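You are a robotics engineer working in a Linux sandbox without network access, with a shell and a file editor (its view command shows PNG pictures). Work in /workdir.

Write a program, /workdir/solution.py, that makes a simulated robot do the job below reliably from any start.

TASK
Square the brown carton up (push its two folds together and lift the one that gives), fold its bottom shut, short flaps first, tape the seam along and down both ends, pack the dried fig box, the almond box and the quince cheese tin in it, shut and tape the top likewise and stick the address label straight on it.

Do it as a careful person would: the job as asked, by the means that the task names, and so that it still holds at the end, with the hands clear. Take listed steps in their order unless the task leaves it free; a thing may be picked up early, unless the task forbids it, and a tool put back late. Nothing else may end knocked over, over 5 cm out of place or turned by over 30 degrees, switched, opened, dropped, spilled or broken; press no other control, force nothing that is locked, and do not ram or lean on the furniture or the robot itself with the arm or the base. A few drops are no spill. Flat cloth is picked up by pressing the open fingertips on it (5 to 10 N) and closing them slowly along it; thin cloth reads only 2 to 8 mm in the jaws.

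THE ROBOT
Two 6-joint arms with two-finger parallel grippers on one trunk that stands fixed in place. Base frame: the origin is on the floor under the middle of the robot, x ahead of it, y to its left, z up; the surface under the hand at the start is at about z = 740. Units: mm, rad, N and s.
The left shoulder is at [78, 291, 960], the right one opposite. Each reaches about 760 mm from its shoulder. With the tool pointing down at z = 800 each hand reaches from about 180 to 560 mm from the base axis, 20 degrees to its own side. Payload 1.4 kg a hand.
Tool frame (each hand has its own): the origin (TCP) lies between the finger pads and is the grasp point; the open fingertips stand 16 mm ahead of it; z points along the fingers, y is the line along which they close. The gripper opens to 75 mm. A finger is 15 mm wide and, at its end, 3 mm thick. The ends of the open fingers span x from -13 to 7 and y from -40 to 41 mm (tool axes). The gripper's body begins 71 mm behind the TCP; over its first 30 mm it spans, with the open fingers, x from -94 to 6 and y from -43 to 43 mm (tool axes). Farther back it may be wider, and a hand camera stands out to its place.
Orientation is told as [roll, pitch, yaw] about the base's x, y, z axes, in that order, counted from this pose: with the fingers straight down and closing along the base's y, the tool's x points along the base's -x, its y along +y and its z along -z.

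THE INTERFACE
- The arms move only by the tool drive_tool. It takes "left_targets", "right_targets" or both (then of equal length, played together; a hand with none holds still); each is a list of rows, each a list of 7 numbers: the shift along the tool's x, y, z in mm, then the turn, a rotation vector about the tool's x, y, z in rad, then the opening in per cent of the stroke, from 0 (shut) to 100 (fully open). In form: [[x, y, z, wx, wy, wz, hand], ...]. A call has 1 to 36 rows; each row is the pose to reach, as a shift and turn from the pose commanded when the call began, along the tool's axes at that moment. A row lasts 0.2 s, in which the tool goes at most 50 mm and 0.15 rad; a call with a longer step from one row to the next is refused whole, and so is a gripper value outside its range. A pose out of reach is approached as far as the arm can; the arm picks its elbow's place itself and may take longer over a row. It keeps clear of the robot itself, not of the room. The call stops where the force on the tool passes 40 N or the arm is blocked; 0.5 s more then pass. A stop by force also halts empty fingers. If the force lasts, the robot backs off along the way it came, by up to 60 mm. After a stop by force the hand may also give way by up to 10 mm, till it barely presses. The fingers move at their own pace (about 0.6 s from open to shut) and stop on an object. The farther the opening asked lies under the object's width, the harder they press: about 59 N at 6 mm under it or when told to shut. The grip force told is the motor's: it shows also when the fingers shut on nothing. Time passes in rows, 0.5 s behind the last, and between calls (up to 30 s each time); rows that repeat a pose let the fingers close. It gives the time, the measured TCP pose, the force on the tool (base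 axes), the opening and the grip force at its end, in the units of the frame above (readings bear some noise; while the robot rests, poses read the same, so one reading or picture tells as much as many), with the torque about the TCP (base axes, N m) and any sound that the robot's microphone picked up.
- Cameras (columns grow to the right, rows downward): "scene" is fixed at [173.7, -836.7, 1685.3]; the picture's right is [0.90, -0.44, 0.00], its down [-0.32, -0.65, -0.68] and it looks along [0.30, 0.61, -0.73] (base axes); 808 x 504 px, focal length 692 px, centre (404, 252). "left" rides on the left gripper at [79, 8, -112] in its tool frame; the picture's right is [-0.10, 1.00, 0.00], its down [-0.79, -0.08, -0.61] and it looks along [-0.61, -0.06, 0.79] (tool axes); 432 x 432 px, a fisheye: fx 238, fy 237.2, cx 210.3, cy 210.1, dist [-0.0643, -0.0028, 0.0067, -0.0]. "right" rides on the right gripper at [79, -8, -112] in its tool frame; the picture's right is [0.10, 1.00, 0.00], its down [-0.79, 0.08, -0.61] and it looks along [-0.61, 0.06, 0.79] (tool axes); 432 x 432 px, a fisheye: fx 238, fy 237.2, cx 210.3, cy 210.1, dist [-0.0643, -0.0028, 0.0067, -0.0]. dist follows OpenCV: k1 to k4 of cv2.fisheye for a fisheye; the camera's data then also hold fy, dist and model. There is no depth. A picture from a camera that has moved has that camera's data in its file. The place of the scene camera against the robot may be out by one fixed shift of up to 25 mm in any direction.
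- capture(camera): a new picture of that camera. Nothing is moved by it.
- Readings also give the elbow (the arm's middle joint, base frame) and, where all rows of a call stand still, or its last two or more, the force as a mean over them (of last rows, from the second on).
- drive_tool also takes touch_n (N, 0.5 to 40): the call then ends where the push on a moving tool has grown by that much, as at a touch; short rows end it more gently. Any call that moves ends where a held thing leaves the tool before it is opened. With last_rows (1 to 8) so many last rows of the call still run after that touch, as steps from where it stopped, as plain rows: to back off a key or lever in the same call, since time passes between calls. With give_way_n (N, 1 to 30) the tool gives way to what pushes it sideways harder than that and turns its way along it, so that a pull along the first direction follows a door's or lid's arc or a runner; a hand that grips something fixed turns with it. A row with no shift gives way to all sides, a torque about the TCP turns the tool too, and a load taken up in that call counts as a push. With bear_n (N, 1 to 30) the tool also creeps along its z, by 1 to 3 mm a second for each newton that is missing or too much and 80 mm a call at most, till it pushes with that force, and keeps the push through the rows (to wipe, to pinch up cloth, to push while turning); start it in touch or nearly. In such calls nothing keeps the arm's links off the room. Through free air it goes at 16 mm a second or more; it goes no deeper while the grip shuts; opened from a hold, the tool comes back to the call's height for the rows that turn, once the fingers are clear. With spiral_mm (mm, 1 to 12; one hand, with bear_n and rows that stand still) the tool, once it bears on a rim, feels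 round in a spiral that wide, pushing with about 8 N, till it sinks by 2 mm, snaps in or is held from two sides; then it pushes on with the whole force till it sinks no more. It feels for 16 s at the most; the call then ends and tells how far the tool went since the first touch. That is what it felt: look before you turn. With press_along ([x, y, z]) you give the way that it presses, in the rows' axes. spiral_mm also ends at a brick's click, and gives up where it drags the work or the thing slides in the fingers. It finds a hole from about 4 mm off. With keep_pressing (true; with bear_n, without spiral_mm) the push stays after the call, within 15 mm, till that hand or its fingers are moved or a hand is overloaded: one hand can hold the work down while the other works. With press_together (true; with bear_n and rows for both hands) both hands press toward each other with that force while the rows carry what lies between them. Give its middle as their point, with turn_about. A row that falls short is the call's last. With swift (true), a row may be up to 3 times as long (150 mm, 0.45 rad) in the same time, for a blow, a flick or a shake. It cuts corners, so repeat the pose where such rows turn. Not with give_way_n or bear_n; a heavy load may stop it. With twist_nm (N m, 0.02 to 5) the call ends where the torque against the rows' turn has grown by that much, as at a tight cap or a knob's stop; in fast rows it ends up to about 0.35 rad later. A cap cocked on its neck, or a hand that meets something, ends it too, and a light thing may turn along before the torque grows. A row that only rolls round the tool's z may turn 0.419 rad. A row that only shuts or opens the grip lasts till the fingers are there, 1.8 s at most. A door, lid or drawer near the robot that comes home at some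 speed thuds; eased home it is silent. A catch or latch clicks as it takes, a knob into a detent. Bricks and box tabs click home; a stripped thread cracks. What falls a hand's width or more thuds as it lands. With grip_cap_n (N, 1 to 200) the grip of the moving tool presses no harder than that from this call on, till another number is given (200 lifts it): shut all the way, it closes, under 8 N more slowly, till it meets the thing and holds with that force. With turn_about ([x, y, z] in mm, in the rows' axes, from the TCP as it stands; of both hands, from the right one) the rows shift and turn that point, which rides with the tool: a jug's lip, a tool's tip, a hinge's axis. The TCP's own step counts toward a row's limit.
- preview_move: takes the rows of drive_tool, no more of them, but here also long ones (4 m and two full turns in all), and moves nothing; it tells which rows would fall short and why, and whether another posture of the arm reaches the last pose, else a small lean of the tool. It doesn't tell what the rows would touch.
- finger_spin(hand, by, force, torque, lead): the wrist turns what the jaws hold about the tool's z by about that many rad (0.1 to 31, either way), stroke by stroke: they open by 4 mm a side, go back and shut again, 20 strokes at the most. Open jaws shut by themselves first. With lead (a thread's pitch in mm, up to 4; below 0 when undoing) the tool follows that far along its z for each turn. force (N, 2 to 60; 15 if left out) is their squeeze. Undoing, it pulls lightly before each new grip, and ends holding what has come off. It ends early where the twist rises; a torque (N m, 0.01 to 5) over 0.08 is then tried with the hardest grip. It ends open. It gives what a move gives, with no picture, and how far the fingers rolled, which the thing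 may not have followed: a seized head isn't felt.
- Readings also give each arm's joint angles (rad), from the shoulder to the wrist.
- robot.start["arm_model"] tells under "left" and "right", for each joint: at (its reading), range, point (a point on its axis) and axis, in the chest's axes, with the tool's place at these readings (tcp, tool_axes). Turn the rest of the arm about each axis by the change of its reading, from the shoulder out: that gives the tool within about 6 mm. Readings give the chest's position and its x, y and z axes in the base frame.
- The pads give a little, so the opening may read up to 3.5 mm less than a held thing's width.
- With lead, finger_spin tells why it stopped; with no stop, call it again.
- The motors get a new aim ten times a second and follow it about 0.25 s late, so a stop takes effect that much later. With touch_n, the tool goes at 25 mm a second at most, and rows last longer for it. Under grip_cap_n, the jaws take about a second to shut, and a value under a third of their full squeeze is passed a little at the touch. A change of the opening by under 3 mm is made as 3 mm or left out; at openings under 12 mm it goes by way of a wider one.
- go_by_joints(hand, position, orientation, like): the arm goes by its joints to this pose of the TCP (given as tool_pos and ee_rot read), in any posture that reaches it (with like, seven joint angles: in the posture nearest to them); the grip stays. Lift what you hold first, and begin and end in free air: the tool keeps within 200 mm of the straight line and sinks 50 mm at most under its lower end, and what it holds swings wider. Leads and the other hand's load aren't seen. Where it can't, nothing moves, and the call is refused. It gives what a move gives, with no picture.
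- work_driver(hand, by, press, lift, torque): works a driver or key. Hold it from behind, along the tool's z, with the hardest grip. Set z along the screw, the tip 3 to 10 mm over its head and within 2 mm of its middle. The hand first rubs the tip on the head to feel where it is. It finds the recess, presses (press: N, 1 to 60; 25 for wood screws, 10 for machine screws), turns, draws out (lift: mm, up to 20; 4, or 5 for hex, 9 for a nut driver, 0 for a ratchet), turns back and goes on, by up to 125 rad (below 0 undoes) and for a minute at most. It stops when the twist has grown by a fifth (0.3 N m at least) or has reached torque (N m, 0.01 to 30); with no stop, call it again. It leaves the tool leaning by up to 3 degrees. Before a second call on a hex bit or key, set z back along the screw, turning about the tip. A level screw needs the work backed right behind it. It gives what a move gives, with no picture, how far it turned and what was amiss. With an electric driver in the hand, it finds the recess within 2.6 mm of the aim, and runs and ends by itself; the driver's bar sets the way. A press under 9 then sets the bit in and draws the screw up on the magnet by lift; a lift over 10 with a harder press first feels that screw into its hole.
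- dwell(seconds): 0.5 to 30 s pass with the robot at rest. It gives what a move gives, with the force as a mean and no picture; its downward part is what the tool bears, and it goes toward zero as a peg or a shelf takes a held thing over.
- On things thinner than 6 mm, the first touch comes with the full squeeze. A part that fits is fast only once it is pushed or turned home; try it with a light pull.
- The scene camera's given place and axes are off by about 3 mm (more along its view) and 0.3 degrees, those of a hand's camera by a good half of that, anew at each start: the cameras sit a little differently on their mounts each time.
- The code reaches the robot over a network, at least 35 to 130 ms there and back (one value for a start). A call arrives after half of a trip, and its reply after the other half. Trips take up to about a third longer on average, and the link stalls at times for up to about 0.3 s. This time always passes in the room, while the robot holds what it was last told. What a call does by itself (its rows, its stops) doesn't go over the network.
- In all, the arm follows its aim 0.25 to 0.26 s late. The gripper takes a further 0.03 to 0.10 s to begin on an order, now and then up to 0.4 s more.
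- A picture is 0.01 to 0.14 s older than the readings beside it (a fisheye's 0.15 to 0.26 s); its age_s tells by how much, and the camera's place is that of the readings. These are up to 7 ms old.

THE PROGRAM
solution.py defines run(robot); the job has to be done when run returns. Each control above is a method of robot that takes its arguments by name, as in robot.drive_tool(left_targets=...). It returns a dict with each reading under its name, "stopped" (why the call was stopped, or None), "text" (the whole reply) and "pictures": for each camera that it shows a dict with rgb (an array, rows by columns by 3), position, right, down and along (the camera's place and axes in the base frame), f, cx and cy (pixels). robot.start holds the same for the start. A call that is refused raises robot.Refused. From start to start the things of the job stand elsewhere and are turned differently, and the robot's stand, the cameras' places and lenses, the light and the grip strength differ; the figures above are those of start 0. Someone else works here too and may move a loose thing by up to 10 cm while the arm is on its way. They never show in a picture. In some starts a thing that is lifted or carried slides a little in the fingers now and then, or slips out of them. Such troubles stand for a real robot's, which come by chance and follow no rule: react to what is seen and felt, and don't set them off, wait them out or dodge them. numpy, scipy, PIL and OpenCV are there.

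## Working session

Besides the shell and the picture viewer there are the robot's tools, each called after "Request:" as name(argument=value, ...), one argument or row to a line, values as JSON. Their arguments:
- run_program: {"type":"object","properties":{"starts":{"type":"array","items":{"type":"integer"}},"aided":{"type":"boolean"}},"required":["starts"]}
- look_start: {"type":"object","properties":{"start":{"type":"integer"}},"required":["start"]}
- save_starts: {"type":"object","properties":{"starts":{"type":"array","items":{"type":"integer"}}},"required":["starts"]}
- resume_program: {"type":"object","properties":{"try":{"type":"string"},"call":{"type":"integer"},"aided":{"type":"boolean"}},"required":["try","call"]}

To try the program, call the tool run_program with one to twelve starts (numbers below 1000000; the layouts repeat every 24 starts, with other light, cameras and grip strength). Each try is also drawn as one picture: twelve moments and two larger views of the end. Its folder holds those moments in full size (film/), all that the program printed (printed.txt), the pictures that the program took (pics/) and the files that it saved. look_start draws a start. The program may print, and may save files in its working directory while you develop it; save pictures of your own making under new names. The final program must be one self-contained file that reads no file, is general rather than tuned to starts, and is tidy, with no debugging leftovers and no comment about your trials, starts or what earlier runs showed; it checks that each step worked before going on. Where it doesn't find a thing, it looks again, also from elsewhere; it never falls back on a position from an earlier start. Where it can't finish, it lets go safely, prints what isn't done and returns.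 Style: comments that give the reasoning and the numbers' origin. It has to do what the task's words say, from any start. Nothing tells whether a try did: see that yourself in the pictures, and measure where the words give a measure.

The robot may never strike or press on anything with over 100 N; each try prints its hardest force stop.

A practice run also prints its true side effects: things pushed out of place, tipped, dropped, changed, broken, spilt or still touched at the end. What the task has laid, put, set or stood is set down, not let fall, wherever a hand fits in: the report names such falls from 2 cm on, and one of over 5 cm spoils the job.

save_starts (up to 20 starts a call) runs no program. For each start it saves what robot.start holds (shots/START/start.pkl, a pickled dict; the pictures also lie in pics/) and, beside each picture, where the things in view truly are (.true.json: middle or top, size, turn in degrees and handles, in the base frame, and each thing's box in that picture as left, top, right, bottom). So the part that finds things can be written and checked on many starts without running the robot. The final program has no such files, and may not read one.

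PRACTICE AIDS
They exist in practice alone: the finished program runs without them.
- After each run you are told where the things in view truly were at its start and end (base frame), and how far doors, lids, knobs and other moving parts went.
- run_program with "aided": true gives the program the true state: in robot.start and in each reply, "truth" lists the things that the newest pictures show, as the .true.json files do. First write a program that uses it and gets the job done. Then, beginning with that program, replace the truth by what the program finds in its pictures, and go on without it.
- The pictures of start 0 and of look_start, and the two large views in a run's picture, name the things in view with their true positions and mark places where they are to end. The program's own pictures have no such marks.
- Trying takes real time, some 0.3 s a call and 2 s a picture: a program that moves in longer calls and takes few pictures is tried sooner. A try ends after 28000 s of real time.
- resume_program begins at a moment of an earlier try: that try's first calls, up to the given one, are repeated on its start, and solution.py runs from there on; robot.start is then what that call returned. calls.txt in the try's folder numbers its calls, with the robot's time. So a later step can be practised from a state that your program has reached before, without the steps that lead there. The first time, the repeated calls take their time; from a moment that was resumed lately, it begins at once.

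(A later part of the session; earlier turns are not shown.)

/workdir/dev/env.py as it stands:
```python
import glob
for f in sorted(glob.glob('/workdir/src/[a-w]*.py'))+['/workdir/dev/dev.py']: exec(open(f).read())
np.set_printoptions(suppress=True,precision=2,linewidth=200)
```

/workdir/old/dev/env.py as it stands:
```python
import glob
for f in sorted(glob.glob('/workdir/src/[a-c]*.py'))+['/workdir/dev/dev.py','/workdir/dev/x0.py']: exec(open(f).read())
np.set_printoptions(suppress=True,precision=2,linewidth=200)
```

```bash
cd /workdir && grep -n "" runs/081_start25/log.txt | sed -n '/fold_short/,$p' | grep -vE 'choose . 1.00' | sed -E 's/ tilt 90//; s/ +/ /g; s/ LOW.*//; s/\[ /[/g' | cut -c1-170 | head -60; cat dev/vis.py | head -60
```

```text
exec(open('/workdir/dev/env.py').read())
import sys,time
from PIL import Image
cv2.setNumThreads(1)
def load(run):
    f=glob.glob(f'/workdir/runs/{run}*/log.pkl')[0] if 'start' not in run else f'/workdir/runs/{run}/log.pkl'
    d=pickle.load(open(f,'rb'))
    F=[x for x in sorted(glob.glob(f[:-8]+'/pics/*.png'),key=lambda x:int(x.split('/')[-1].split('_')[0])) if 'scene' not in x and '/000_' not in x]
    if len(F)!=len(d['pics']): print('pics',len(F),len(d['pics']))
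    for p,x in zip(d['pics'][::-1],F[::-1]): p['file']=x
    d['at']={p['n']:p for p in d['pics']}
    return d
def rgb(p):
    if 'rgb' in p: return p['rgb']
    return np.array(Image.open(p['file']).convert('RGB'))
def picture(p,arms=None):
    h=p['cam']; a=arms[h] if arms else Arm(h)
    if 'rgb' not in p:
        a.__dict__.update(p['arm']); pic=Picture(dict(p['data'],rgb=rgb(p)),a,p['reading'],(np.zeros((1,3)),np.zeros(1))); pic.free=np.unpackbits(p['free']).reshape(432,432)>0; return pic
    B=[]
    for k in HANDS:
        c,r=arm_balls(k,p['q'][k],p['gap'][k]); B.append((c+p['at'][k][0]-fk(k,p['q'][k])[0],r))
    a.shift=p['at'][h][0]-fk(h,p['q'][h])[0]; P,R=p['at'][h]; a.fixing=(p['position']-P)@R,R.T@camera_axes(p)
    return Picture(p,a,p['q'][h],(np.vstack([b[0] for b in B]),np.concatenate([b[1] for b in B])))
def alltruth(d):
    T={}
    for p in ([d['start']] if 'start' in d else [])+d['pics'][:14]: T.update(things(p['truth']))
    return T
def draw(pic,shapes,colour='brown',k=2,text='',edges=False):
    im=cv2.resize(pic.data['rgb'],None,fx=k,fy=k,interpolation=cv2.INTER_CUBIC)
    f=cv2.resize(pic.free.astype(np.uint8),None,fx=k,fy=k,interpolation=0); im[(f==0),2]=np.clip(im[(f==0),2].astype(int)+50,0,255)
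    px=lambda u:(int((u[0]+.5)*k),int((u[1]+.5)*k))
    if edges:
        for u in pic.edges(colour)[0][1:]: im[min(px(u)[1],432*k-1),min(px(u)[0],432*k-1)]=(0,255,255)
    for s in shapes:
        col=colour
        if isinstance(s[0],str): col,s=s
        P,T,S=s; v=visible(pic,col,P,T,S); uv,n,w=pic.trace(P[v],T[v]); m=pic.misses(col,uv,n)[1]
        for u,mm in zip(uv,m): cv2.circle(im,px(u),1,(0,255,0) if mm<1.5 else (255,0,0),-1)
    cv2.putText(im,text,(4,18),0,.6,(255,255,0),2); return im
def sheet(ims,cols):
    rows=[np.hstack(ims[i:i+cols]) for i in range(0,len(ims),cols)]; W=max(r.shape[1] for r in rows)
    Image.fromarray(np.vstack([np.pad(r,((0,0),(0,W-r.shape[1]),(0,0))) for r in rows])).save('/workdir/v/s.png')

def clear_of(balls, boxes): return min([float((b.distance(balls[0]) - balls[1]).min()) for b in boxes], default=1e3)
```

```bash
cd /workdir && cat src/b_rig.py
```

```text
# ---------------------------------------------------------------- moving the arms

# Measured by reversing each joint in free air: how far it stays behind its command, and its play behind the reading.
DRAG = vec(0.28, 0.62, 0.52, 0.33, 0.48, 0.40) * DEG
PLAY = vec(0.18, 0.03, 0.03, 0.03, 0.06, 0.09) * DEG
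RUB = vec(0, 0, 0, 0.11, 0.11, 0.11)         # the share of a carried load that adds to the wrist's friction
STIFFNESS = vec(80, 80, 80, 10, 10, 10)      # N m/rad, from the give under known loads
TIP = vec(-1, 0, 16)                         # middle of the fingertips, tool frame
OPEN = 75.0
STAND = Box((-50, 0, 600), np.eye(3), (450, 1000, 600))     # the plate that carries the arms


def to(p=None, R=None, gap=None, push=None):
    """A waypoint: TCP, tool axes, opening (mm) and the force to press with; None keeps what was."""
    return [p, R, gap, push]


def tip_at(point, R, spot=TIP, gap=None, push=None):
    """The waypoint that puts a spot of the tool (or of what it holds) on a point."""
    return to(point - R @ spot, R, gap, push)


def backed(way, by, gap=None):
    """The waypoint this far back along the fingers."""
    return to(way[0] - by * way[1][:, 2], way[1], gap)


HIGH = to(vec(330, 440, 1280), axes(vec(1, 0.3, -0.3), -Z))       # where the left hand lets the right arm pass under it


def camera_axes(data):
    return np.column_stack([data['right'], data['down'], data['along']])


class Arm:
    """What is known of one arm. All poses but `sent` are true ones, with the reading errors taken out."""

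    def __init__(self, hand):
        self.hand = hand
        self.offset, self.shift, self.eye = np.zeros(6), np.zeros(3), np.zeros(6)     # joints, base, camera mount
        self.fixing = None              # the camera's place and axes in the tool frame, as told
        self.wood = (0.3, 0.6, 85)      # the table's redness, yellowness and brightness in this hand's camera
        self.sense = np.zeros(6)        # the way each joint last moved, -1 to 1
        self.trim = np.zeros(6)         # what is left of the following error
        self.gap, self.push, self.spot = OPEN, np.zeros(3), TIP
        self.load = None                # weight (N) and its place in the tool frame
        self.holding = self.held = None     # a held thing's name, and balls that cover it
        self.grip = None                # the hand's pose in that thing's frame
        self.width = None               # the opening on a held thing
        self.aim = self.sent = None
        self.unsure = False             # a stop has left the robot's command only roughly known

    def empty(self):
        self.load = self.holding = self.held = self.width = None
        self.spot = TIP

    def joints(self, p, R):
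        return ik(self.hand, p - self.shift, R)[0]

    def pose(self, q):
        p, R = fk(self.hand, q)
        return p + self.shift, R

    def strain(self, q, push):
        """How far the joints give under the load and a push."""
        torque = joint_torque(self.hand, q, push, self.spot)
        if self.load is not None:
            torque = torque + joint_torque(self.hand, q, self.load[0] * Z, self.load[1])
        return torque / STIFFNESS

    def lead(self, q, sense, push):
        """How far the command has to lie beyond a true posture: reading error, strain and friction."""
        strain = self.strain(q, push)
        return (DRAG + PLAY + RUB * abs(strain) * (self.load is not None)) * sense + strain + self.trim - self.offset

    def reach(self, p, R, push=NOTHING):
        """Margin (rad) to the joints' ends, which hold for the command."""
        q, margin = ik(self.hand, p - self.shift, R)
        if np.min(margin) < -0.1:
            return -1.0
        return float(np.min(ik(self.hand, *fk(self.hand, q - self.offset + self.strain(q, push)))[1]))

    def balls(self, q, gap=None):
        gap = self.gap if gap is None else gap
        centres, radii = arm_balls(self.hand, q, max(gap, self.width or 0), self.held)
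        return centres + self.shift, radii

    def commanded(self, q, push, gap=None):
        """The arm as the robot's own guard sees it, which refuses rows that bring the two within some 15 mm."""
        return arm_balls(self.hand, q - self.offset + self.strain(q, push), self.gap if gap is None else gap)

    def along(self, ways):
        """The postures and pushes of a list of waypoints."""
        return (self.joints(np.array([w[0] for w in ways]), np.array([w[1] for w in ways])),
                np.array([NOTHING if w[3] is None else w[3] for w in ways]))


class Rig:
    """Both arms, driven in true poses, and the things that free moves keep away from."""

    def __init__(self, robot):
        self.robot, self.reply = robot, robot.start
        self.carton, self.table, self.things = None, None, {}
        self.homes = {}                 # where each thing lay when it was first lifted
        self.touched = set()            # the flaps that may have been bent since they were last seen
        self.arm = {h: Arm(h) for h in HANDS}
        self.rng = np.random.default_rng(0)
        for h in HANDS:
            self.arm[h].sent = self.arm[h].aim = p, R = self.read(h)
            self.arm[h].fixing = (self.reply['pictures'][h]['position'] - p) @ R, R.T @ camera_axes(self.reply['pictures'][h])

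    def read(self, hand):
        roll, pitch, yaw = self.reply[hand + '_ee_rot']
        return vec(*self.reply[hand + '_tool_pos']), Rz(yaw) @ Ry(pitch) @ Rx(roll) @ DOWN

    def posture(self, hand):
        arm = self.arm[hand]
        return ik(hand, *self.read(hand))[0] + arm.offset - PLAY * arm.sense

    def at(self, hand):
        return self.arm[hand].pose(self.posture(hand))

    def point(self, hand, spot=TIP):
        p, R = self.at(hand)
        return p + R @ spot

    def miss(self, hand):
        """How far the hand's spot stands from its aim. A push that meets nothing takes it 3 mm a newton too far."""
        arm = self.arm[hand]
        return self.point(hand, arm.spot) - arm.aim[0] - arm.aim[1] @ arm.spot

    def opening(self, hand):
        return self.reply[hand + '_grip_width']

    def wait(self, seconds):
        self.reply = self.robot.dwell(seconds=seconds)

    def check_grip(self, hand, what):
        """The pads give, so a held thing reads up to 3.5 mm narrower than it is."""
        if not -min(6, 0.8 * self.arm[hand].width) < self.opening(hand) - self.arm[hand].width < 5:
            raise Retry(f'the {what} is not in the {hand} hand')

    def grip(self, hand, gap, cap=200):
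        self.reply = self.robot.drive_tool(**{hand + '_targets': [[0, 0, 0, 0, 0, 0, gap / OPEN * 100]]},
                                           grip_cap_n=cap)
        self.arm[hand].gap = gap

    def steps(self, ways, speed, turn):
        """Cuts the waypoints of one or both hands into rows that keep in step."""
        rows = {h: [] for h in ways}
        last = {h: [*self.arm[h].aim, self.arm[h].gap, self.arm[h].push] for h in ways}
        for i in range(max(map(len, ways.values()))):
            goal = {h: [old if new is None else new for new, old in zip(w[min(i, len(w) - 1)], last[h])]
                    for h, w in ways.items()}
            spin = {h: rotvec(last[h][1].T @ goal[h][1]) for h in ways}
            n = max(int(np.ceil(max(norm(goal[h][0] - last[h][0]) / speed, norm(spin[h]) / turn,
                                    norm(goal[h][3] - last[h][3]) / 2, 1) - 1e-6)) for h in ways)
            for h in ways:
                a, b = last[h], goal[h]
                rows[h] += [(a[0] + (b[0] - a[0]) * t, a[1] @ rot(spin[h] * t), b[2], a[3] + (b[3] - a[3]) * t)
                            for t in np.arange(1, n + 1) / n]
            last = goal
        return rows

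    def go(self, left=None, right=None, speed=25, turn=0.1, hold=0):
        """Straight moves through the waypoints; speed (mm) and turn (rad) are per row."""
        ways = {h: w for h, w in zip(HANDS, (left, right)) if w is not None}
        rows = self.steps(ways, speed, turn)
        self.play({h: r + r[-1:] * hold for h, r in rows.items()})

    def move(self, hand, *ways, **options):
        self.go(**{hand: list(ways)}, **options)

    def shift(self, hand, by, **options):
        self.move(hand, to(self.arm[hand].aim[0] + by), **options)

    def commands(self, rows):
        """For each row: the pose to send, the joints' sense, and its number. A step that the lead makes too long is split."""
        plan = {h: [] for h in rows}
        state = {h: (self.arm[h].joints(*self.arm[h].aim), self.arm[h].sense, ik(h, *self.arm[h].sent)[0])
                 for h in rows}
        for i in range(min(35, *map(len, rows.values()))):
            new, parts = {}, 1
            for h, (before, sense, sent) in state.items():
                q = self.arm[h].joints(*rows[h][i][:2])
                sense = np.clip(sense + (q - before) / (0.15 * DEG), -1, 1)
                new[h] = q, sense, q + self.arm[h].lead(q, sense, rows[h][i][3])
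                (p0, R0), (p1, R1) = fk(h, sent), fk(h, new[h][2])
                parts = max(parts, int(np.ceil(max(norm(p1 - p0) / 47, norm(rotvec(R0.T @ R1)) / 0.125))))
            for h in rows:
                plan[h] += [(*fk(h, q), new[h][1], i) for q in np.linspace(state[h][2], new[h][2], parts + 1)[1:]]
            state = new
        return plan

    def braced(self, hand, entry, row):
        """The same posture with the big joints pulling against their friction and the wrist resting on its own.

        The robot takes the arm for blocked if a call ends with the tool more than 25 mm and 4 mm a newton behind
        its command. The gun on a level hand just about does that; braced, the lag is less and the force reads more.
        """
        arm, (p, R, sense, i) = self.arm[hand], entry
        q = arm.joints(*row[:2])
        strain = arm.strain(q, row[3])
        if arm.load is None or norm(fk(hand, q + strain)[0] - fk(hand, q)[0]) < 25:
            return entry
        new = np.where(abs(strain * STIFFNESS) > 0.3, np.sign(strain) * (1, 1, 1, -2, -1, -1), sense)
        return *fk(hand, ik(hand, p, R)[0] + arm.lead(q, new, row[3]) - arm.lead(q, sense, row[3])), new, i

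    def play(self, rows):
        """Sends the rows. A stop ends the step, but for the robot's notice that something has left an empty hand."""
        while all(rows.values()):
            plan, targets = self.commands(rows), {}
            # A call ends before it has turned by 1.9 rad, where rotation vectors stop adding up well.
            count = min(35, *(np.argmax([norm(rotvec(self.arm[h].sent[1].T @ R)) > 1.9 for _, R, *_ in plan[h]] + [True])
                              for h in plan))
            for h in plan:
                following = plan[h][count][3] if plan[h][count:] else plan[h][-1][3] + 1
                plan[h] = plan[h][:count]
                if any(self.arm[k].load for k in plan):
                    plan[h].append(self.braced(h, plan[h][-1], rows[h][plan[h][-1][3]]))
                p0, R0 = self.arm[h].sent
                targets[h + '_targets'] = [[*R0.T @ (p - p0), *rotvec(R0.T @ R), rows[h][i][2] / OPEN * 100]
                                           for p, R, _, i in plan[h]]
            self.reply = self.robot.drive_tool(**targets)
            short = [str(text) for key, text in self.reply.items() if 'out of reach' in key]
            stopped = self.reply['stopped'] or ' '.join(short)
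            row = re.search(r'row (\d+)', stopped)
            for h in plan:
                arm, done = self.arm[h], plan[h][:int(row.group(1))] if row else plan[h]
                start = done[-2][:2] if done[1:] else arm.sent
                p, R, arm.sense, i = done[-1]
                arm.sent, arm.aim, (arm.gap, arm.push) = (p, R), rows[h][i][:2], rows[h][i][2:]
                if stopped:
                    self.after_stop(h, start, 'measured one' in stopped)
                    following = i
            if stopped and ('left the tool' not in stopped or any(self.arm[h].width for h in rows)):
                raise Retry(stopped)
            rows = {h: rest[following:] for h, rest in rows.items()}

    def after_stop(self, hand, start, reset):
        """A stop leaves the command on the row's line as far as the tool got, or puts it on the measured pose."""
        arm, (p, R) = self.arm[hand], self.read(hand)
        arm.unsure = True
        if reset:
            arm.sent, arm.push = (p, R), np.zeros(3)
        else:
            line, spin = arm.sent[0] - start[0], rotvec(start[1].T @ arm.sent[1])
            got = ((p - start[0]) @ line + 9e4 * rotvec(start[1].T @ R) @ spin) / max(line @ line + 9e4 * spin @ spin, 1e-9)
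            arm.sent = start[0] + line * got, start[1] @ rot(spin * np.clip(got, 0, 1))
        q = ik(hand, *arm.sent)[0]
        arm.aim = arm.pose(q - arm.lead(q + arm.offset, arm.sense, arm.push))

    def feel(self, hand):
        """The force with which the hand's spot presses, from how far the soft joints stay behind their aim."""
        arm, q = self.arm[hand], self.posture(hand)
        levers = np.array([joint_torque(hand, q, axis, arm.spot) for axis in (X, Y, Z)]).T / STIFFNESS[:, None]
        return arm.push + np.linalg.lstsq(levers, arm.joints(*arm.aim) - q, rcond=None)[0]

    def settle(self, hand):
        """In free air: takes out what is left of the following error."""
        arm = self.arm[hand]
        arm.trim = np.clip(arm.trim + arm.joints(*arm.aim) - self.posture(hand), -0.1, 0.1)
        self.move(hand, to(), hold=1)

    def anchor(self, hand):
        """In free air: sets the robot's command to a known pose, as all rows count from it."""
        arm = self.arm[hand]
        with suppress(self.robot.Refused):
            self.reply = self.robot.go_by_joints(hand=hand, position=arm.sent[0].tolist(), like=self.reply[hand + '_joint angles'],
                                                 orientation=Rotation.from_matrix(arm.sent[1] @ DOWN).as_euler('xyz').tolist())
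            arm.unsure = False

    # -- free moves

    def room(self, without=()):
        """The boxes of the carton's boards and of all things on the table, but for the named ones."""
        without = [*without, *(arm.holding for arm in self.arm.values())]
        boxes = [box for name, box in self.things.items() if name not in without]
        return boxes + (self.carton.boxes(without) if self.carton else [])

    def clearance(self, hand, q, boxes, gap=None, other=True, push=NOTHING):
        """For each posture, the least gap to the table, the stand, the boxes and, with a margin, the other arm.

        other is True for the other arm where it stands, or the waypoints that it is going to pass.
        """
        arm, mate = self.arm[hand], self.arm[OTHER[hand]]
        centres, radii = arm.balls(q, gap)
        gaps = [centres[..., 2] - radii - TABLE] + [b.distance(centres) - radii for b in boxes]
        least = np.minimum(np.min(gaps, 0).min(-1), (STAND.distance(centres - arm.shift) - radii)[..., :-2].min(-1))
        if other:
            ways = [to(*mate.aim, mate.gap, mate.push)] if other is True else other
            theirs, pushes = mate.along(ways)
            least = np.min([least, apart((centres, radii), mate.balls(theirs, ways[0][2])) - 10,
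                            apart(arm.commanded(q, push, gap), mate.commanded(theirs, pushes, ways[0][2])) - 20], 0)
        return least

    def judge(self, hand, ways, boxes, gap=None, other=True):
        """Least joint margin (rad) and least gap (mm) over a list of waypoints."""
        q, push = self.arm[hand].along(ways)
        reach = self.arm[hand].reach(np.array([w[0] for w in ways]), np.array([w[1] for w in ways]), push)
        return reach, float(self.clearance(hand, q, boxes, gap, other, push).min()) if reach >= 0 else -1e3

    def choose(self, hand, options, plan, boxes, gap=None, room=8, other=True):
        """The option whose waypoints leave 0.15 rad at the joints and `room` mm around the arm, or come nearest.

        Each option begins with its cost, in shares of these margins; `plan` makes the waypoints of the rest.
        Returns the share that is reached, and the option.
        """
        best = -np.inf, -np.inf, None
        for cost, *option in sorted(options, key=lambda o: o[0]):
            if 1 - cost <= best[0]:
                break
            reach, clear = self.judge(hand, plan(*option), boxes, gap, other)
            share = min(reach / 0.15, clear / room, 1)
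            if share - cost > best[0]:
                best = share - cost, share, option
        return best[1:]

    def route(self, hand, goal, gap):
        """A path in joint space that keeps 20 mm off everything, or less close to its two ends."""
        arm, boxes = self.arm[hand], self.room()
        start = arm.joints(*arm.aim)
        ends = [(q, float(self.clearance(hand, q, boxes, gap))) for q in (start, goal)]
        reach = min(0.03, arm.reach(*arm.aim) - 1e-3, arm.reach(*arm.pose(goal)) - 1e-3)

        def free(a, b):
            q = np.linspace(a, b, int(np.abs(b - a).max() / 0.03) + 2)
            need = np.min([np.full(len(q), 20.0)] + [c - 1 + 15 * np.abs(q - e).max(1) for e, c in ends], 0)
            p, R = arm.pose(q)
            return (np.abs(arm.joints(p, R) - q).max() < 1e-3 and arm.reach(p, R) >= reach
                    and bool((self.clearance(hand, q, boxes, gap) >= need).all()))

        if free(start, goal):
            return [start, goal]
        # Two trees grow toward each other (RRT-connect); the path is then cut short.
        trees = [[(start, None)], [(goal, None)]]
        low, high = np.minimum(start, goal) - 0.7, np.maximum(start, goal) + 0.7
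        for attempt in range(1500):
            mine, theirs = trees[attempt % 2], trees[1 - attempt % 2]
            wish = self.rng.uniform(np.maximum(low, RANGE[:, 0]), np.minimum(high, RANGE[:, 1]))
            near = min(mine, key=lambda node: norm(node[0] - wish))
            new = near[0] + (wish - near[0]) * min(1, self.rng.uniform(0.08, 0.6) / norm(wish - near[0]))
            if not free(near[0], new):
                continue
            mine.append((new, near))
            meet = min(theirs, key=lambda node: norm(node[0] - new))
            if free(new, meet[0]):
                break
        else:
            raise Retry(f'the {hand} arm finds no free way')
        halves = []
        for node in ((mine[-1], meet) if attempt % 2 == 0 else (meet, mine[-1])):
            halves.append([])
            while node:
                halves[-1].append(node[0])
                node = node[1]
        path = halves[0][::-1] + halves[1]
        for _ in range(40):
            i, j = sorted(self.rng.integers(0, len(path) - 1, 2))
            a, b = (path[k] + (path[k + 1] - path[k]) * self.rng.random() for k in (i, j))
            if i < j and free(a, b):
                path = path[:i + 1] + [a, b] + path[j + 1:]
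        return path

    def travel(self, hand, way, pace=1.0):
        """Takes one hand to a waypoint through free air. The fingers open only there, where room was planned for them."""
        arm = self.arm[hand]
        gap = arm.gap if way[2] is None else way[2]
        if arm.reach(way[0], way[1]) < 0.02:
            raise GiveUp(f'the {hand} arm cannot reach {np.round(way[0])}')
        if arm.unsure:
            self.anchor(hand)
        arm.trim = np.zeros(6)
        path = self.route(hand, arm.joints(way[0], way[1]), arm.gap)
        fine = np.vstack([np.linspace(a, b, 40) for a, b in zip(path, path[1:])])
        p, R = arm.pose(fine)
        turn = np.linalg.norm(Rotation.from_matrix(np.swapaxes(R[:-1], 1, 2) @ R[1:]).as_rotvec(), axis=1)
        # Rows of 36 mm or 0.11 rad leave room for the lead under the call's limits; the ends are eased.
        cost = np.r_[0, np.cumsum(np.maximum(np.linalg.norm(np.diff(p, axis=0), axis=1) / 36, turn / 0.11))] / pace
        share = np.r_[0.5, np.ones(max(int(np.ceil(cost[-1] - 1.1)), 0)), 0.6]
        marks = np.cumsum(share) / share.sum() * cost[-1]
        p, R = arm.pose(np.column_stack([np.interp(marks, cost, column) for column in fine.T]))
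        rows = [(a, b, min(gap, arm.gap), NOTHING) for a, b in zip(p, R)]
        self.play({hand: rows + [(p[-1], R[-1], gap, NOTHING)] * int(gap > arm.gap)})

    def come(self, hand, way):
        """Travels to a waypoint and comes to rest exactly there."""
        self.travel(hand, way)
        self.settle(hand)

    def rest(self, *hands):
        """Takes the hands to their own sides, above all things and out of each other's way."""
        for hand in hands:
            place = vec(310, 330 * SIDE[hand], 985)
            if norm(self.arm[hand].aim[0] - place) > 30:
                self.travel(hand, to(place, DOWN, self.arm[hand].gap if self.arm[hand].width else OPEN))

    def back_off(self, hand):
        """After trouble: stops pressing, lets go of any flap, and takes the straight way out that has most room."""
        arm = self.arm[hand]
        if arm.width and self.opening(hand) < arm.width - 8:
            if arm.holding in self.things:        # it has slipped out, and is looked for under the hand first
                thing = self.things[arm.holding]
                below = self.point(hand, arm.load[1])
                self.things[arm.holding] = thing.at(vec(*below[:2], thing.p[2]), thing.yaw)
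            arm.empty()
        elif arm.width and not arm.holding:
            arm.empty()
            self.grip(hand, 35)
        arm.trim, (p, R) = np.zeros(6), self.at(hand)
        ways = [[to(p + unit(d) * far, R) for far in (15, 35, 60)]
                for d in [Z, -R[:, 2]] + [lift * Z + level(a) for lift in (0.3, 1.5) for a in np.arange(8) * np.pi / 4]]
        room = lambda way: sum(min(self.judge(hand, [w], self.room())[1], 30) for w in way)
        if self.clearance(hand, self.posture(hand), self.room()) < 15 or arm.push.any():
            self.move(hand, to(push=NOTHING), max(ways, key=room)[-1], speed=10)


def persistent(step):
    """Lets a step begin again when it meets trouble. Each step starts from what was last seen."""
    @wraps(step)
    def tries(rig, *args):
        for _ in range(5):
            try:
                return step(rig, *args)
            except Retry as trouble:
                last = trouble
                recover(rig)
        raise GiveUp(str(last))
    return tries


def recover(rig):
    """Frees both hands and looks at the carton. A hand that is stopped again gets another turn."""
    for _ in range(3):
        for hand in HANDS * 2:
            with suppress(Retry):
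                rig.back_off(hand)
        with suppress(Retry):
            if rig.arm['right'].aim[0][1] > 50:       # it lies under the left arm, which has to make way first
                rig.travel('left', HIGH)
                rig.rest('right')
            return look(rig, 'left' if rig.arm['right'].holding or rig.arm['left'].aim[0][1] < 200 else 'right')
```

```bash
cd /workdir && dev/L 081_start25 'fold_flaps|crease right' 170 | head -50; python3 dev/calls.py 081_start25 left 247 256;  python3 dev/calls.py 081_start28 left 274 312; grep -E '^ *(28[3-8])\b' runs/081_start28/calls.txt | cut -c1-300; cat dev/calls.py
```

```text
crease right right t=329 #151
 [#155 r] c=[454 -89 869] yaw 5.1 skew 81 UP n-0 l-1 f-6 r3 m171 s0.75 | err [3 1 -2] [-0. 0.2 0.1] sk-0 0 -1 -1 1
 [#168 r] c=[455 -90 869] yaw 3.5 skew 86 UP n1 l2 f-10 r51 m229 s0.75 | err [-3 1 -2] [-0.2 0.4 1.3] sk-1 1 2 -0 2
 [#173 r] c=[462 -90 869] yaw 2.5 skew 87 UP n-1 l-0 f-9 r51 m226 s0.82 | err [4 2 -2] [0.3 0.3 0.3] sk0 -0 -0 0 2
 => right 51 (true 49)
overbend right right t=380 #173
 choose r 0.99 (4d -40 5d)
 [#177 r] c=[459 -91 870] yaw 3.4 skew 87 UP n1 l1 f-11 r51 m158 s0.68 | err [1 0 -1] [0.5 0.6 1.2] sk0 1 1 -2 2
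 [#185 r] c=[452 -95 869] yaw 5.9 skew 87 UP n0 l3 f-10 r112 m215 s0.62 | err [-2 1 -2] [-0.1 0.4 0.6] sk0 1 3 -0 -0
 [#190 r] c=[458 -95 869] yaw 5.3 skew 87 UP n-0 l-0 f-10 r104 m237 s0.86 | err [4 1 -2] [0.2 0.1 0. ] sk0 -0 -0 -1 -7
 => right 112 (true 112)
crease left left t=437 #190
 [#195 l] c=[455 -98 871] yaw 5.4 skew 87 UP n0 l-0 f-10 r95 m198 s0.70 | err [1 -2 -1] [-0.3 0. 0.1] sk0 0 -0 -1 -17
 !!RETRY the left flap does not fold
 [#207 l] c=[452 -118 871] yaw 7.5 skew 87 UP n-1 l26 f-10 r90 m198 s0.79 | err [1 -2 0] [-0. -0. -0.] sk-1 -0 1 -1 -5
 [#212 l] c=[453 -116 871] yaw 8.0 skew 87 UP n-0 l27 f-11 r97 m208 s0.85 | err [2 0 -1] [-0.4 0.2 0.5] sk-0 -0 1 -2 1
 => left 26 (true 25)
 choose r 0.37 (near -1 40d)
 [#216 l] c=[453 -121 871] yaw 7.4 skew 87 UP n0 l25 f-10 r97 m146 s0.80 | err [1 -5 0] [-0.3 -0.3 -0.1] sk-0 0 0 -1 1
 [#226 l] c=[459 -135 871] yaw 3.9 skew 88 UP n-1 l25 f-11 r97 m197 s0.81 | err [2 -3 -1] [0. -0.2 0.1] sk-0 -0 -1 -2 2
 !!RETRY the carton does not go to its place
 [#229 l] c=[459 -135 871] yaw 3.8 skew 88 UP n-1 l24 f-12 r96 m218 s0.85 | err [2 -3 0] [-0. -0.2 -0. ] sk-0 -1 -1 -2 1
 choose r 0.69 (near -1 40d)
 [#233 l] c=[458 -137 871] yaw 3.9 skew 88 UP n-0 l25 f-11 r96 m141 s0.78 | err [1 -5 0] [-0.3 -0.3 0. ] sk-0 0 -1 -1 1
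 [#243 l] c=[453 -91 870] yaw 4.7 skew 87 UP n-1 l25 f-10 r97 m214 s0.78 | err [1 -3 -1] [0.1 -0.1 0. ] sk-0 -1 0 -1 2
crease left left t=540 #243
 [#247 l] c=[453 -91 871] yaw 4.8 skew 87 UP n-0 l26 f-10 r97 m257 s0.82 | err [1 -3 -1] [-0.1 0.2 0.1] sk-0 0 0 -1 2
 !!RETRY the left flap does not fold
 [#256 l] c=[455 -97 871] yaw 4.2 skew 87 UP n-1 l27 f-10 r96 m200 s0.82 | err [1 -2 0] [0.1 0.1 -0.2] sk-0 -1 2 -1 1
 [#261 l] c=[456 -95 871] yaw 5.0 skew 87 UP n0 l24 f-11 r97 m219 s0.91 | err [2 -1 -1] [-0.4 0.1 0.7] sk-0 1 -1 -2 2
 => left 25 (true 25)
crease left left t=578 #261
 [#264 l] c=[455 -99 871] yaw 3.8 skew 87 UP n-0 l25 f-11 r97 m243 s0.84 | err [1 -5 0] [-0.1 -0. -0.6] sk-0 0 -0 -2 2
 !!RETRY the left flap does not fold
 [#273 l] c=[457 -101 871] yaw 3.8 skew 87 UP n-1 l20 f-11 r96 m231 s0.81 | err [1 -3 -1] [0.1 -0.2 0.1] sk-0 -1 -5 -2 1
 [#278 l] c=[458 -99 871] yaw 4.6 skew 87 UP n0 l24 f-11 r96 m217 s0.89 | err [2 -1 0] [-0.5 0. 0.8] sk-0 1 -1 -2 2
 => left 24 (true 25)
crease left left t=613 #278
 [#281 l] c=[458 -102 871] yaw 3.8 skew 87 UP n0 l25 f-10 r96 m250 s0.81 | err [2 -3 -1] [-0.1 -0. 0. ] sk-0 0 -0 -1 2
 !!RETRY the left flap does not fold
 [#290 l] c=[458 -106 871] yaw 3.6 skew 87 UP n-1 l22 f-11 r96 m217 s0.79 | err [2 -4 -1] [0.1 -0.4 0.1] sk-0 -0 -3 -2 1
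 [#295 l] c=[458 -103 870] yaw 3.9 skew 87 UP n-1 l25 f-11 r96 m215 s0.88 | err [2 0 -1] [-0.4 0.2 0.4] sk-0 -0 -0 -2 1
 => left 24 (true 25)
crease left left t=649 #295
 [#298 l] c=[458 -106 871] yaw 3.3 skew 87 UP n0 l25 f-11 r96 m247 s0.81 | err [2 -3 -1] [0. -0.1 -0.2] sk-0 0 -0 -2 1
 !!RETRY the left flap does not fold
 [#307 l] c=[458 -111 871] yaw 2.7 skew 87 UP n-1 l20 f-12 r96 m229 s0.82 | err [1 -3 -1] [0.2 -0.2 -0.1] sk-0 -1 -5 -3 1
 [#312 l] c=[459 -109 870] yaw 3.5 skew 87 UP n0 l24 f-11 r96 m220 s0.91 | err [2 0 -1] [-0.5 0.1 0.7] sk-0 1 -1 -2 1
 => left 24 (true 25)
Stopped: the left flap does not fold.
248 ['crease'] [ 455  -22 1018] [ 16 -27 -95] F [ 6 -4  3] w 0.0 miss [ 0 -1 -2] 
249 ['settle'] [ 454  -21 1018] [ 16 -28 -95] F [ 4 -3  2] w 0.0 miss [-1  0 -2] 
250 ['crease'] [ 454  -21 1018] [ 17 -28 -95] F [ 7 -4  6] w 0.0 miss [0 0 2] 
251 ['crease'] [444 -15 997] [ 12 -26 -93] F [-4  3 -1] w 0.0 miss [-12   7 -19] 
252 ['back_off'] [ 444   47 1011] [ 12 -25 -93] F [ 6 -5  2] w 0.0 miss [-2  1 -3] 
253 - [ 408   66 1011] [-54  -2  13] F [-2  0 -1] w 0.0 miss  
254 ['travel'] [ 400   94 1037] [-59  38  35] F [3 0 0] w 74.9 miss [-1  0 -1] 
255 - [ 400   94 1037] [-59  38  35] F [2 0 0] w 74.9 miss  
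274 - [321 338 986] [ 0 -2 -2] F [2 0 0] w 74.7 miss  
275 - [321 338 986] [ 0 -2 -2] F [ 1 -1  0] w 74.7 miss  
276 ['travel'] [ 464  -35 1021] [  6 -38 -92] F [-9  7 -6] w 74.7 miss [ 3 -2  2] 
277 ['settle'] [ 462  -34 1007] [  4 -37 -91] F [ 2 -1  0] w 71.7 miss [  0  -1 -11] 
279 ['hold_shut'] [465 -39 995] [  4 -37 -91] F [12 -8  5] w 71.7 miss [-2  0 -3] 
280 ['hold_shut'] [456 -35 950] [  3 -35 -90] F [ 2 -1 12] w 39.3 miss [ -8   6 -10] 
281 ['hold_shut'] [455 -34 949] [  4 -36 -91] F [-4  4 11] w 39.3 miss [-8  6 -4] 
282 - [456 -34 949] [  4 -36 -91] F [-4  2 11] w 39.3 miss  
283 - [456 -34 949] [  4 -36 -91] F [-4  3 13] w 39.3 miss  
285 - [459 -39 959] [  6 -38 -92] F [0 0 3] w 39.9 miss  
286 - [459 -39 959] [  6 -38 -92] F [-1  1  2] w 39.9 miss  
287 - [460 -39 965] [  7 -38 -92] F [0 0 2] w 39.9 miss  
288 ['back_off'] [ 462  -45 1098] [  22  -48 -104] F [-7  4 -6] w 39.6 miss [  6 -11  73] 
289 - [ 432   48 1078] [-70  -6  12] F [ 4 -2  3] w 39.6 miss  
290 ['travel'] [ 410   91 1070] [-75  33  24] F [-1  1  1] w 74.7 miss [10 -4 45] 
291 - [ 410   91 1070] [-75  33  24] F [3 0 0] w 74.7 miss  
293 - [ 410   91 1070] [-75  33  24] F [ 3 -1  1] w 74.7 miss  
294 - [ 410   91 1070] [-75  33  24] F [2 0 2] w 74.7 miss  
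295 - [ 460    8 1087] [-31 -52 -39] F [-10   3  -6] w 71.7 miss  
296 ['travel'] [ 470  -20 1100] [  21  -47 -105] F [-8  5 -7] w 71.7 miss [ 8 -8 77] 
297 ['settle'] [ 473  -22 1071] [  17  -41 -100] F [-1  1 -1] w 71.7 miss [10 -8 48] 
299 ['hold_shut'] [ 476  -31 1044] [  16  -40 -100] F [ 7 -2  3] w 71.7 miss [ 13 -12  45] 
300 ['hold_shut'] [483 -27 973] [ 11 -34 -96] F [ 4 -2  5] w 39.6 miss [17 -6 12] 
301 ['hold_shut'] [483 -28 969] [ 11 -34 -96] F [1 1 5] w 39.6 miss [17 -6 16] 
302 ['back_off'] [ 491    2 1088] [  26  -43 -107] F [-2  0 -2] w 39.6 miss [ 11 -12  69] 
303 - [ 439   46 1072] [-68 -11  12] F [5 0 2] w 39.6 miss  
304 ['travel'] [ 414   79 1072] [-75  33  24] F [ 4 -1  0] w 74.7 miss [11 -4 47] 
305 - [ 414   79 1072] [-75  33  24] F [ 3 -1  1] w 74.7 miss  
307 - [ 414   79 1072] [-75  33  25] F [ 3 -1  0] w 74.7 miss  
308 - [ 461  -27 1114] [-36 -56 -34] F [-5  2 -3] w 71.7 miss  
309 ['travel'] [ 473  -36 1099] [ 18 -49 -95] F [-10   5  -7] w 71.7 miss [ 6 -9 76] 
310 ['settle'] [ 481  -33 1067] [ 14 -42 -90] F [-7  5 -6] w 71.7 miss [14 -3 44] 
312 ['hold_shut'] [ 478  -48 1049] [ 15 -42 -92] F [12 -6  5] w 71.7 miss [ 16 -10  49] 
283 676.2 s drive_tool
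284 676.5 s capture
285 678.5 s drive_tool
286 681.3 s drive_tool
287 683.8 s drive_tool
288 687.6 s drive_tool
import pickle,sys,numpy as np
run,h,a,b=sys.argv[1],sys.argv[2],int(sys.argv[3]),int(sys.argv[4]); d=pickle.load(open(f'/workdir/runs/{run}/log.pkl','rb')); P={(p['n'],p['h']):p for p in d.get('plays',[])}
for e in d['log']:
    if a<=e['n']<=b and e['name']!='capture':
        r=e['r']; p=P.get((e['n'],h)); f=lambda v:np.round(v).astype(int)
        print(e['n'],[w for w in p['who'] if w not in('w','go','move','tries')][:1] if p else '-',f(r[h+'_tool_pos']),f(np.degrees(r[h+'_ee_rot'])),'F',f(r[h+'_wrist_force']),'w',r[h+'_grip_width'],'miss',f(p['miss']) if p else '',r.get('heard') or '')
```

```bash
cd /workdir && cat dev/dev.py | head -120; sed -n 1,200p dev/z3.py
```

```text
# ================= dev only
import pickle, contextlib, time as _time
CAL6={'left': {'off': [0.003, 0.01336, -0.00106, 0.05125, 0.0129, -0.01617], 'base': [13.87, 1.57, 0.2], 'eye': [-0.78425, 0.1867, -1.87198, -0.00441, -0.00619, 0.00025]}, 'right': {'off': [0.01306, 0.00241, -0.00057, -0.0752, 0.02708, 0.02859], 'base': [-16.36, -1.68, 5.19], 'eye': [-0.72112, 0.49226, 0.93442, -0.00329, -0.0062, 0.00042]}}
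KNOWN={'arm_model','stopped','text','time','chest position','chest axes','pictures','truth','taken','stops so far'}
LOG=dict(log=[],pics=[],marks=[])
def things(t):
    if isinstance(t,dict): t=t.get('things',t)
    return {x['name']:x for x in t or []}
OCREASE={'front':55.5,'back':55.5,'left':52.,'right':52.}; OWALLS=('front','left','back','right'); OEND={'bottom':-1,'top':1}
class OldCarton:
    """Frame: x from the bottom to the top, y along the front wall toward the left wall, z from front to back.

    The origin is where the middle will be once it is square, fixed to the front wall.
    """

    def __init__(self, p, R, skew=np.pi / 2, flaps=None):
        self.p, self.R, self.skew = p, R, skew
        self.flaps = dict(flaps or {(e, w): 0.0 for e in OEND for w in OWALLS})

    def copy(self, **change):
        twin = OldCarton(self.p, self.R, self.skew, self.flaps)
        twin.__dict__.update(change)
        return twin

    def place(self, x, y, z):
        return self.p + self.R @ vec(x, y, z)

    def wall(self, name):
        """Middle, direction along it, outward normal and length of a wall, in the base frame."""
        rise = vec(0, -np.cos(self.skew), np.sin(self.skew))
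        a, b = vec(0, LONG / 2, -SHORT / 2), vec(0, -LONG / 2, -SHORT / 2)
        start, end = {'front': (b, a), 'left': (a, a + rise * SHORT), 'back': (a + rise * SHORT, b + rise * SHORT),
                      'right': (b + rise * SHORT, b)}[name]
        along = unit(end - start)
        out = np.cross(along, X)
        return self.p + self.R @ ((start + end + out * BOARD) / 2), self.R @ along, self.R @ out, norm(end - start)

    def hinge(self, end, name):
        """Middle of a flap's crease, the flap's direction when open, and the wall's outward normal."""
        middle, _, out, _ = self.wall(name)
        up = self.R[:, 0] * OEND[end]
        return middle + up * OCREASE[name], up, out

    def on_flap(self, end, name, angle, radius, lift=0.0):
        """A point at this radius from the crease, `lift` off the flap's outer face, with the flap at this angle."""
        crease, up, out = self.hinge(end, name)
        c, s = np.cos(angle), np.sin(angle)
        return crease + (up * c - out * s) * radius + (out * c + up * s) * (lift + BOARD / 2)

    def panels(self):
        """The twelve boards as boxes: first axis away from the carton's middle, second along the wall."""
        boxes = {}
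        for name in OWALLS:
            middle, along, out, length = self.wall(name)
            boxes[name] = Box(middle, np.column_stack([self.R[:, 0], along, out]), (2 * OCREASE[name], length, BOARD))
            for end in OEND:
                crease, up, _ = self.hinge(end, name)
                c, s = np.cos(self.flaps[end, name]), np.sin(self.flaps[end, name])
                R = np.column_stack([up * c - out * s, along, out * c + up * s])
                boxes[end, name] = Box(crease + R[:, 0] * FLAP / 2, R, (FLAP, length - 6, BOARD))
        return boxes

    def boxes(self):
        return list(self.panels().values())

def old_carton(T):
    c=OldCarton(np.zeros(3),np.eye(3)); c.known=set()
    for w in ('right','left','back'):
        t=T.get(f'brown carton {w} wall')
        if t: c.skew=(180-t['now'] if w=='back' else t['now'])*DEG
    A=[];B=[]
    for e in OEND:
        for w in OWALLS:
            t=T.get(f'brown carton {w} {e} flap')
            if t:
                c.known.add((e,w)); c.flaps[e,w]=t['now']*DEG; A+=[c.hinge(e,w)[0],c.panels()[e,w].centre]; B+=[t['pivot'],t['centre']]
    for w in OWALLS[1:]:
        t=T.get(f'brown carton {w} wall')
        if t: A.append(c.wall(w)[0]); B.append(t['centre'])
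    if len(A)<4: return None
    A=np.array(A);B=np.array(B,float); r,_=Rotation.align_vectors(B-B.mean(0),A-A.mean(0)); c.R=r.as_matrix(); c.p=B.mean(0)-c.R@A.mean(0)
    return c
def true_carton(T,like=None):
    "new-frame carton; labelled as near to `like` as can be"
    o=old_carton(T or {})
    if o is None: return None
    L=like.R if like else (np.eye(3) if abs(o.R[2,0])>.7 else Ry(-np.pi/2))
    Rs=[np.column_stack([np.cross(o.R[:,1]*sy,o.R[:,0]*sz),o.R[:,1]*sy,o.R[:,0]*sz]) for sy in(1,-1) for sz in(1,-1)]
    R=max(Rs,key=lambda R:np.trace(L.T@R)); f,b=o.wall('front')[0],o.wall('back')[0]; d=R.T@(b-f); d*=np.sign(d[0])
    c=Carton((f+b)/2,R,np.arctan2(d[0]-BOARD,-d[1]),like.flaps if like else None); c.known=set()
    for w in WALLS:
        ow=min(OWALLS,key=lambda k:norm(o.wall(k)[0]-c.wall(w)[0]))
        for e in (UP,LOW):
            oe='top' if (o.R[:,0]@R[:,2])*e>0 else 'bottom'
            if (oe,ow) in o.known: c.flaps[e,w]=o.flaps[oe,ow]; c.known.add((e,w))
    known=c.known; del c.known; true_carton.known=known
    return c
def tell(c,known=None,low=True):
    if c is None: return '-'
    f=lambda e:' '.join(f"{w[0]}{c.flaps[e,w]/DEG:.0f}" if known is None or (e,w) in known else w[0]+'?' for w in WALLS)
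    tilt=np.arccos(np.clip(c.R[2,2],-1,1))/DEG
    return f"c={np.round(c.p).astype(int)} yaw {c.yaw/DEG:.1f} skew {c.skew/DEG:.0f}"+(f" tilt {tilt:.0f}" if tilt>1.5 else '')+f" UP {f(UP)}"+(f" LOW {f(LOW)}" if low else '')
def brief(t,like=None):
    c=true_carton(things(t),like); return tell(c,true_carton.known if c else None)
NAMES={'fig':'dried fig box','almond':'almond box','tin':'quince cheese tin','label':'address label','gun':'red tape gun','leaflet':'leaflet'}
def gun_truth(T):
    t=T['red tape gun']; R=Rz(t['yaw']*DEG); return vec(*t['centre'])+R@vec(36.5,10.5,0),R
def truepose(T,n):
    t=T.get(NAMES[n])
    if not t: return None
    if n=='gun': p,R=gun_truth(T); return p,heading(R[:,0])
    a=t['yaw']*DEG+(SQUARE if n in('label','leaflet') else 0); p=vec(*t['centre'])
    if n=='leaflet': p=p-level(a)*96.5; p[2]=741
    return p,a
class Spy:
    """wraps the robot: logs every call"""
    def __init__(s,robot): s.robot=robot; s.start=robot.start; s.Refused=robot.Refused; s.n=0; s.truth={}; s.t=0
    def __getattr__(s,name):
NAMES_=['survey','open','bfold','btape','over','fig','almond','packed','tfold','ttape','label']
def stages(g,last):
    more=getattr(g,'more',None) or dict(stage='survey' if g.carton else None)
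    if more.get('homes'): g.homes={k:Thing(k,*v) for k,v in more['homes'].items()}
    todo=list(zip(NAMES_,STEPS))+[('done',('',return_gun))]; names=[n for n,_ in todo]
    for n,(_,f,*a) in todo[names.index(more['stage'])+1 if more['stage'] else 0:names.index(last)+1]:
        globals()[f.__name__ if f.__name__!='w' else ''](g,*a); keep(g,n,dict(stage=n,homes={k:(t.p,t.yaw) for k,t in g.homes.items()}))
    if last=='done': clear_hands(g)
def real(g):
    N=globals(); at=N['attempt']; K=N['Rig']; cnt=iter(NAMES_+['done','x','y','z'])
    def w(g,f,*a):
        r=at(g,N[f.__name__],*a)
        if r: keep(g,n:=next(cnt),dict(stage=n,homes={k:(t.p,t.yaw) for k,t in g.homes.items()}))
        return r
    N['attempt']=w; K.__new__=lambda *a:g; K.__init__=lambda *a:None; REAL(g.robot)
```

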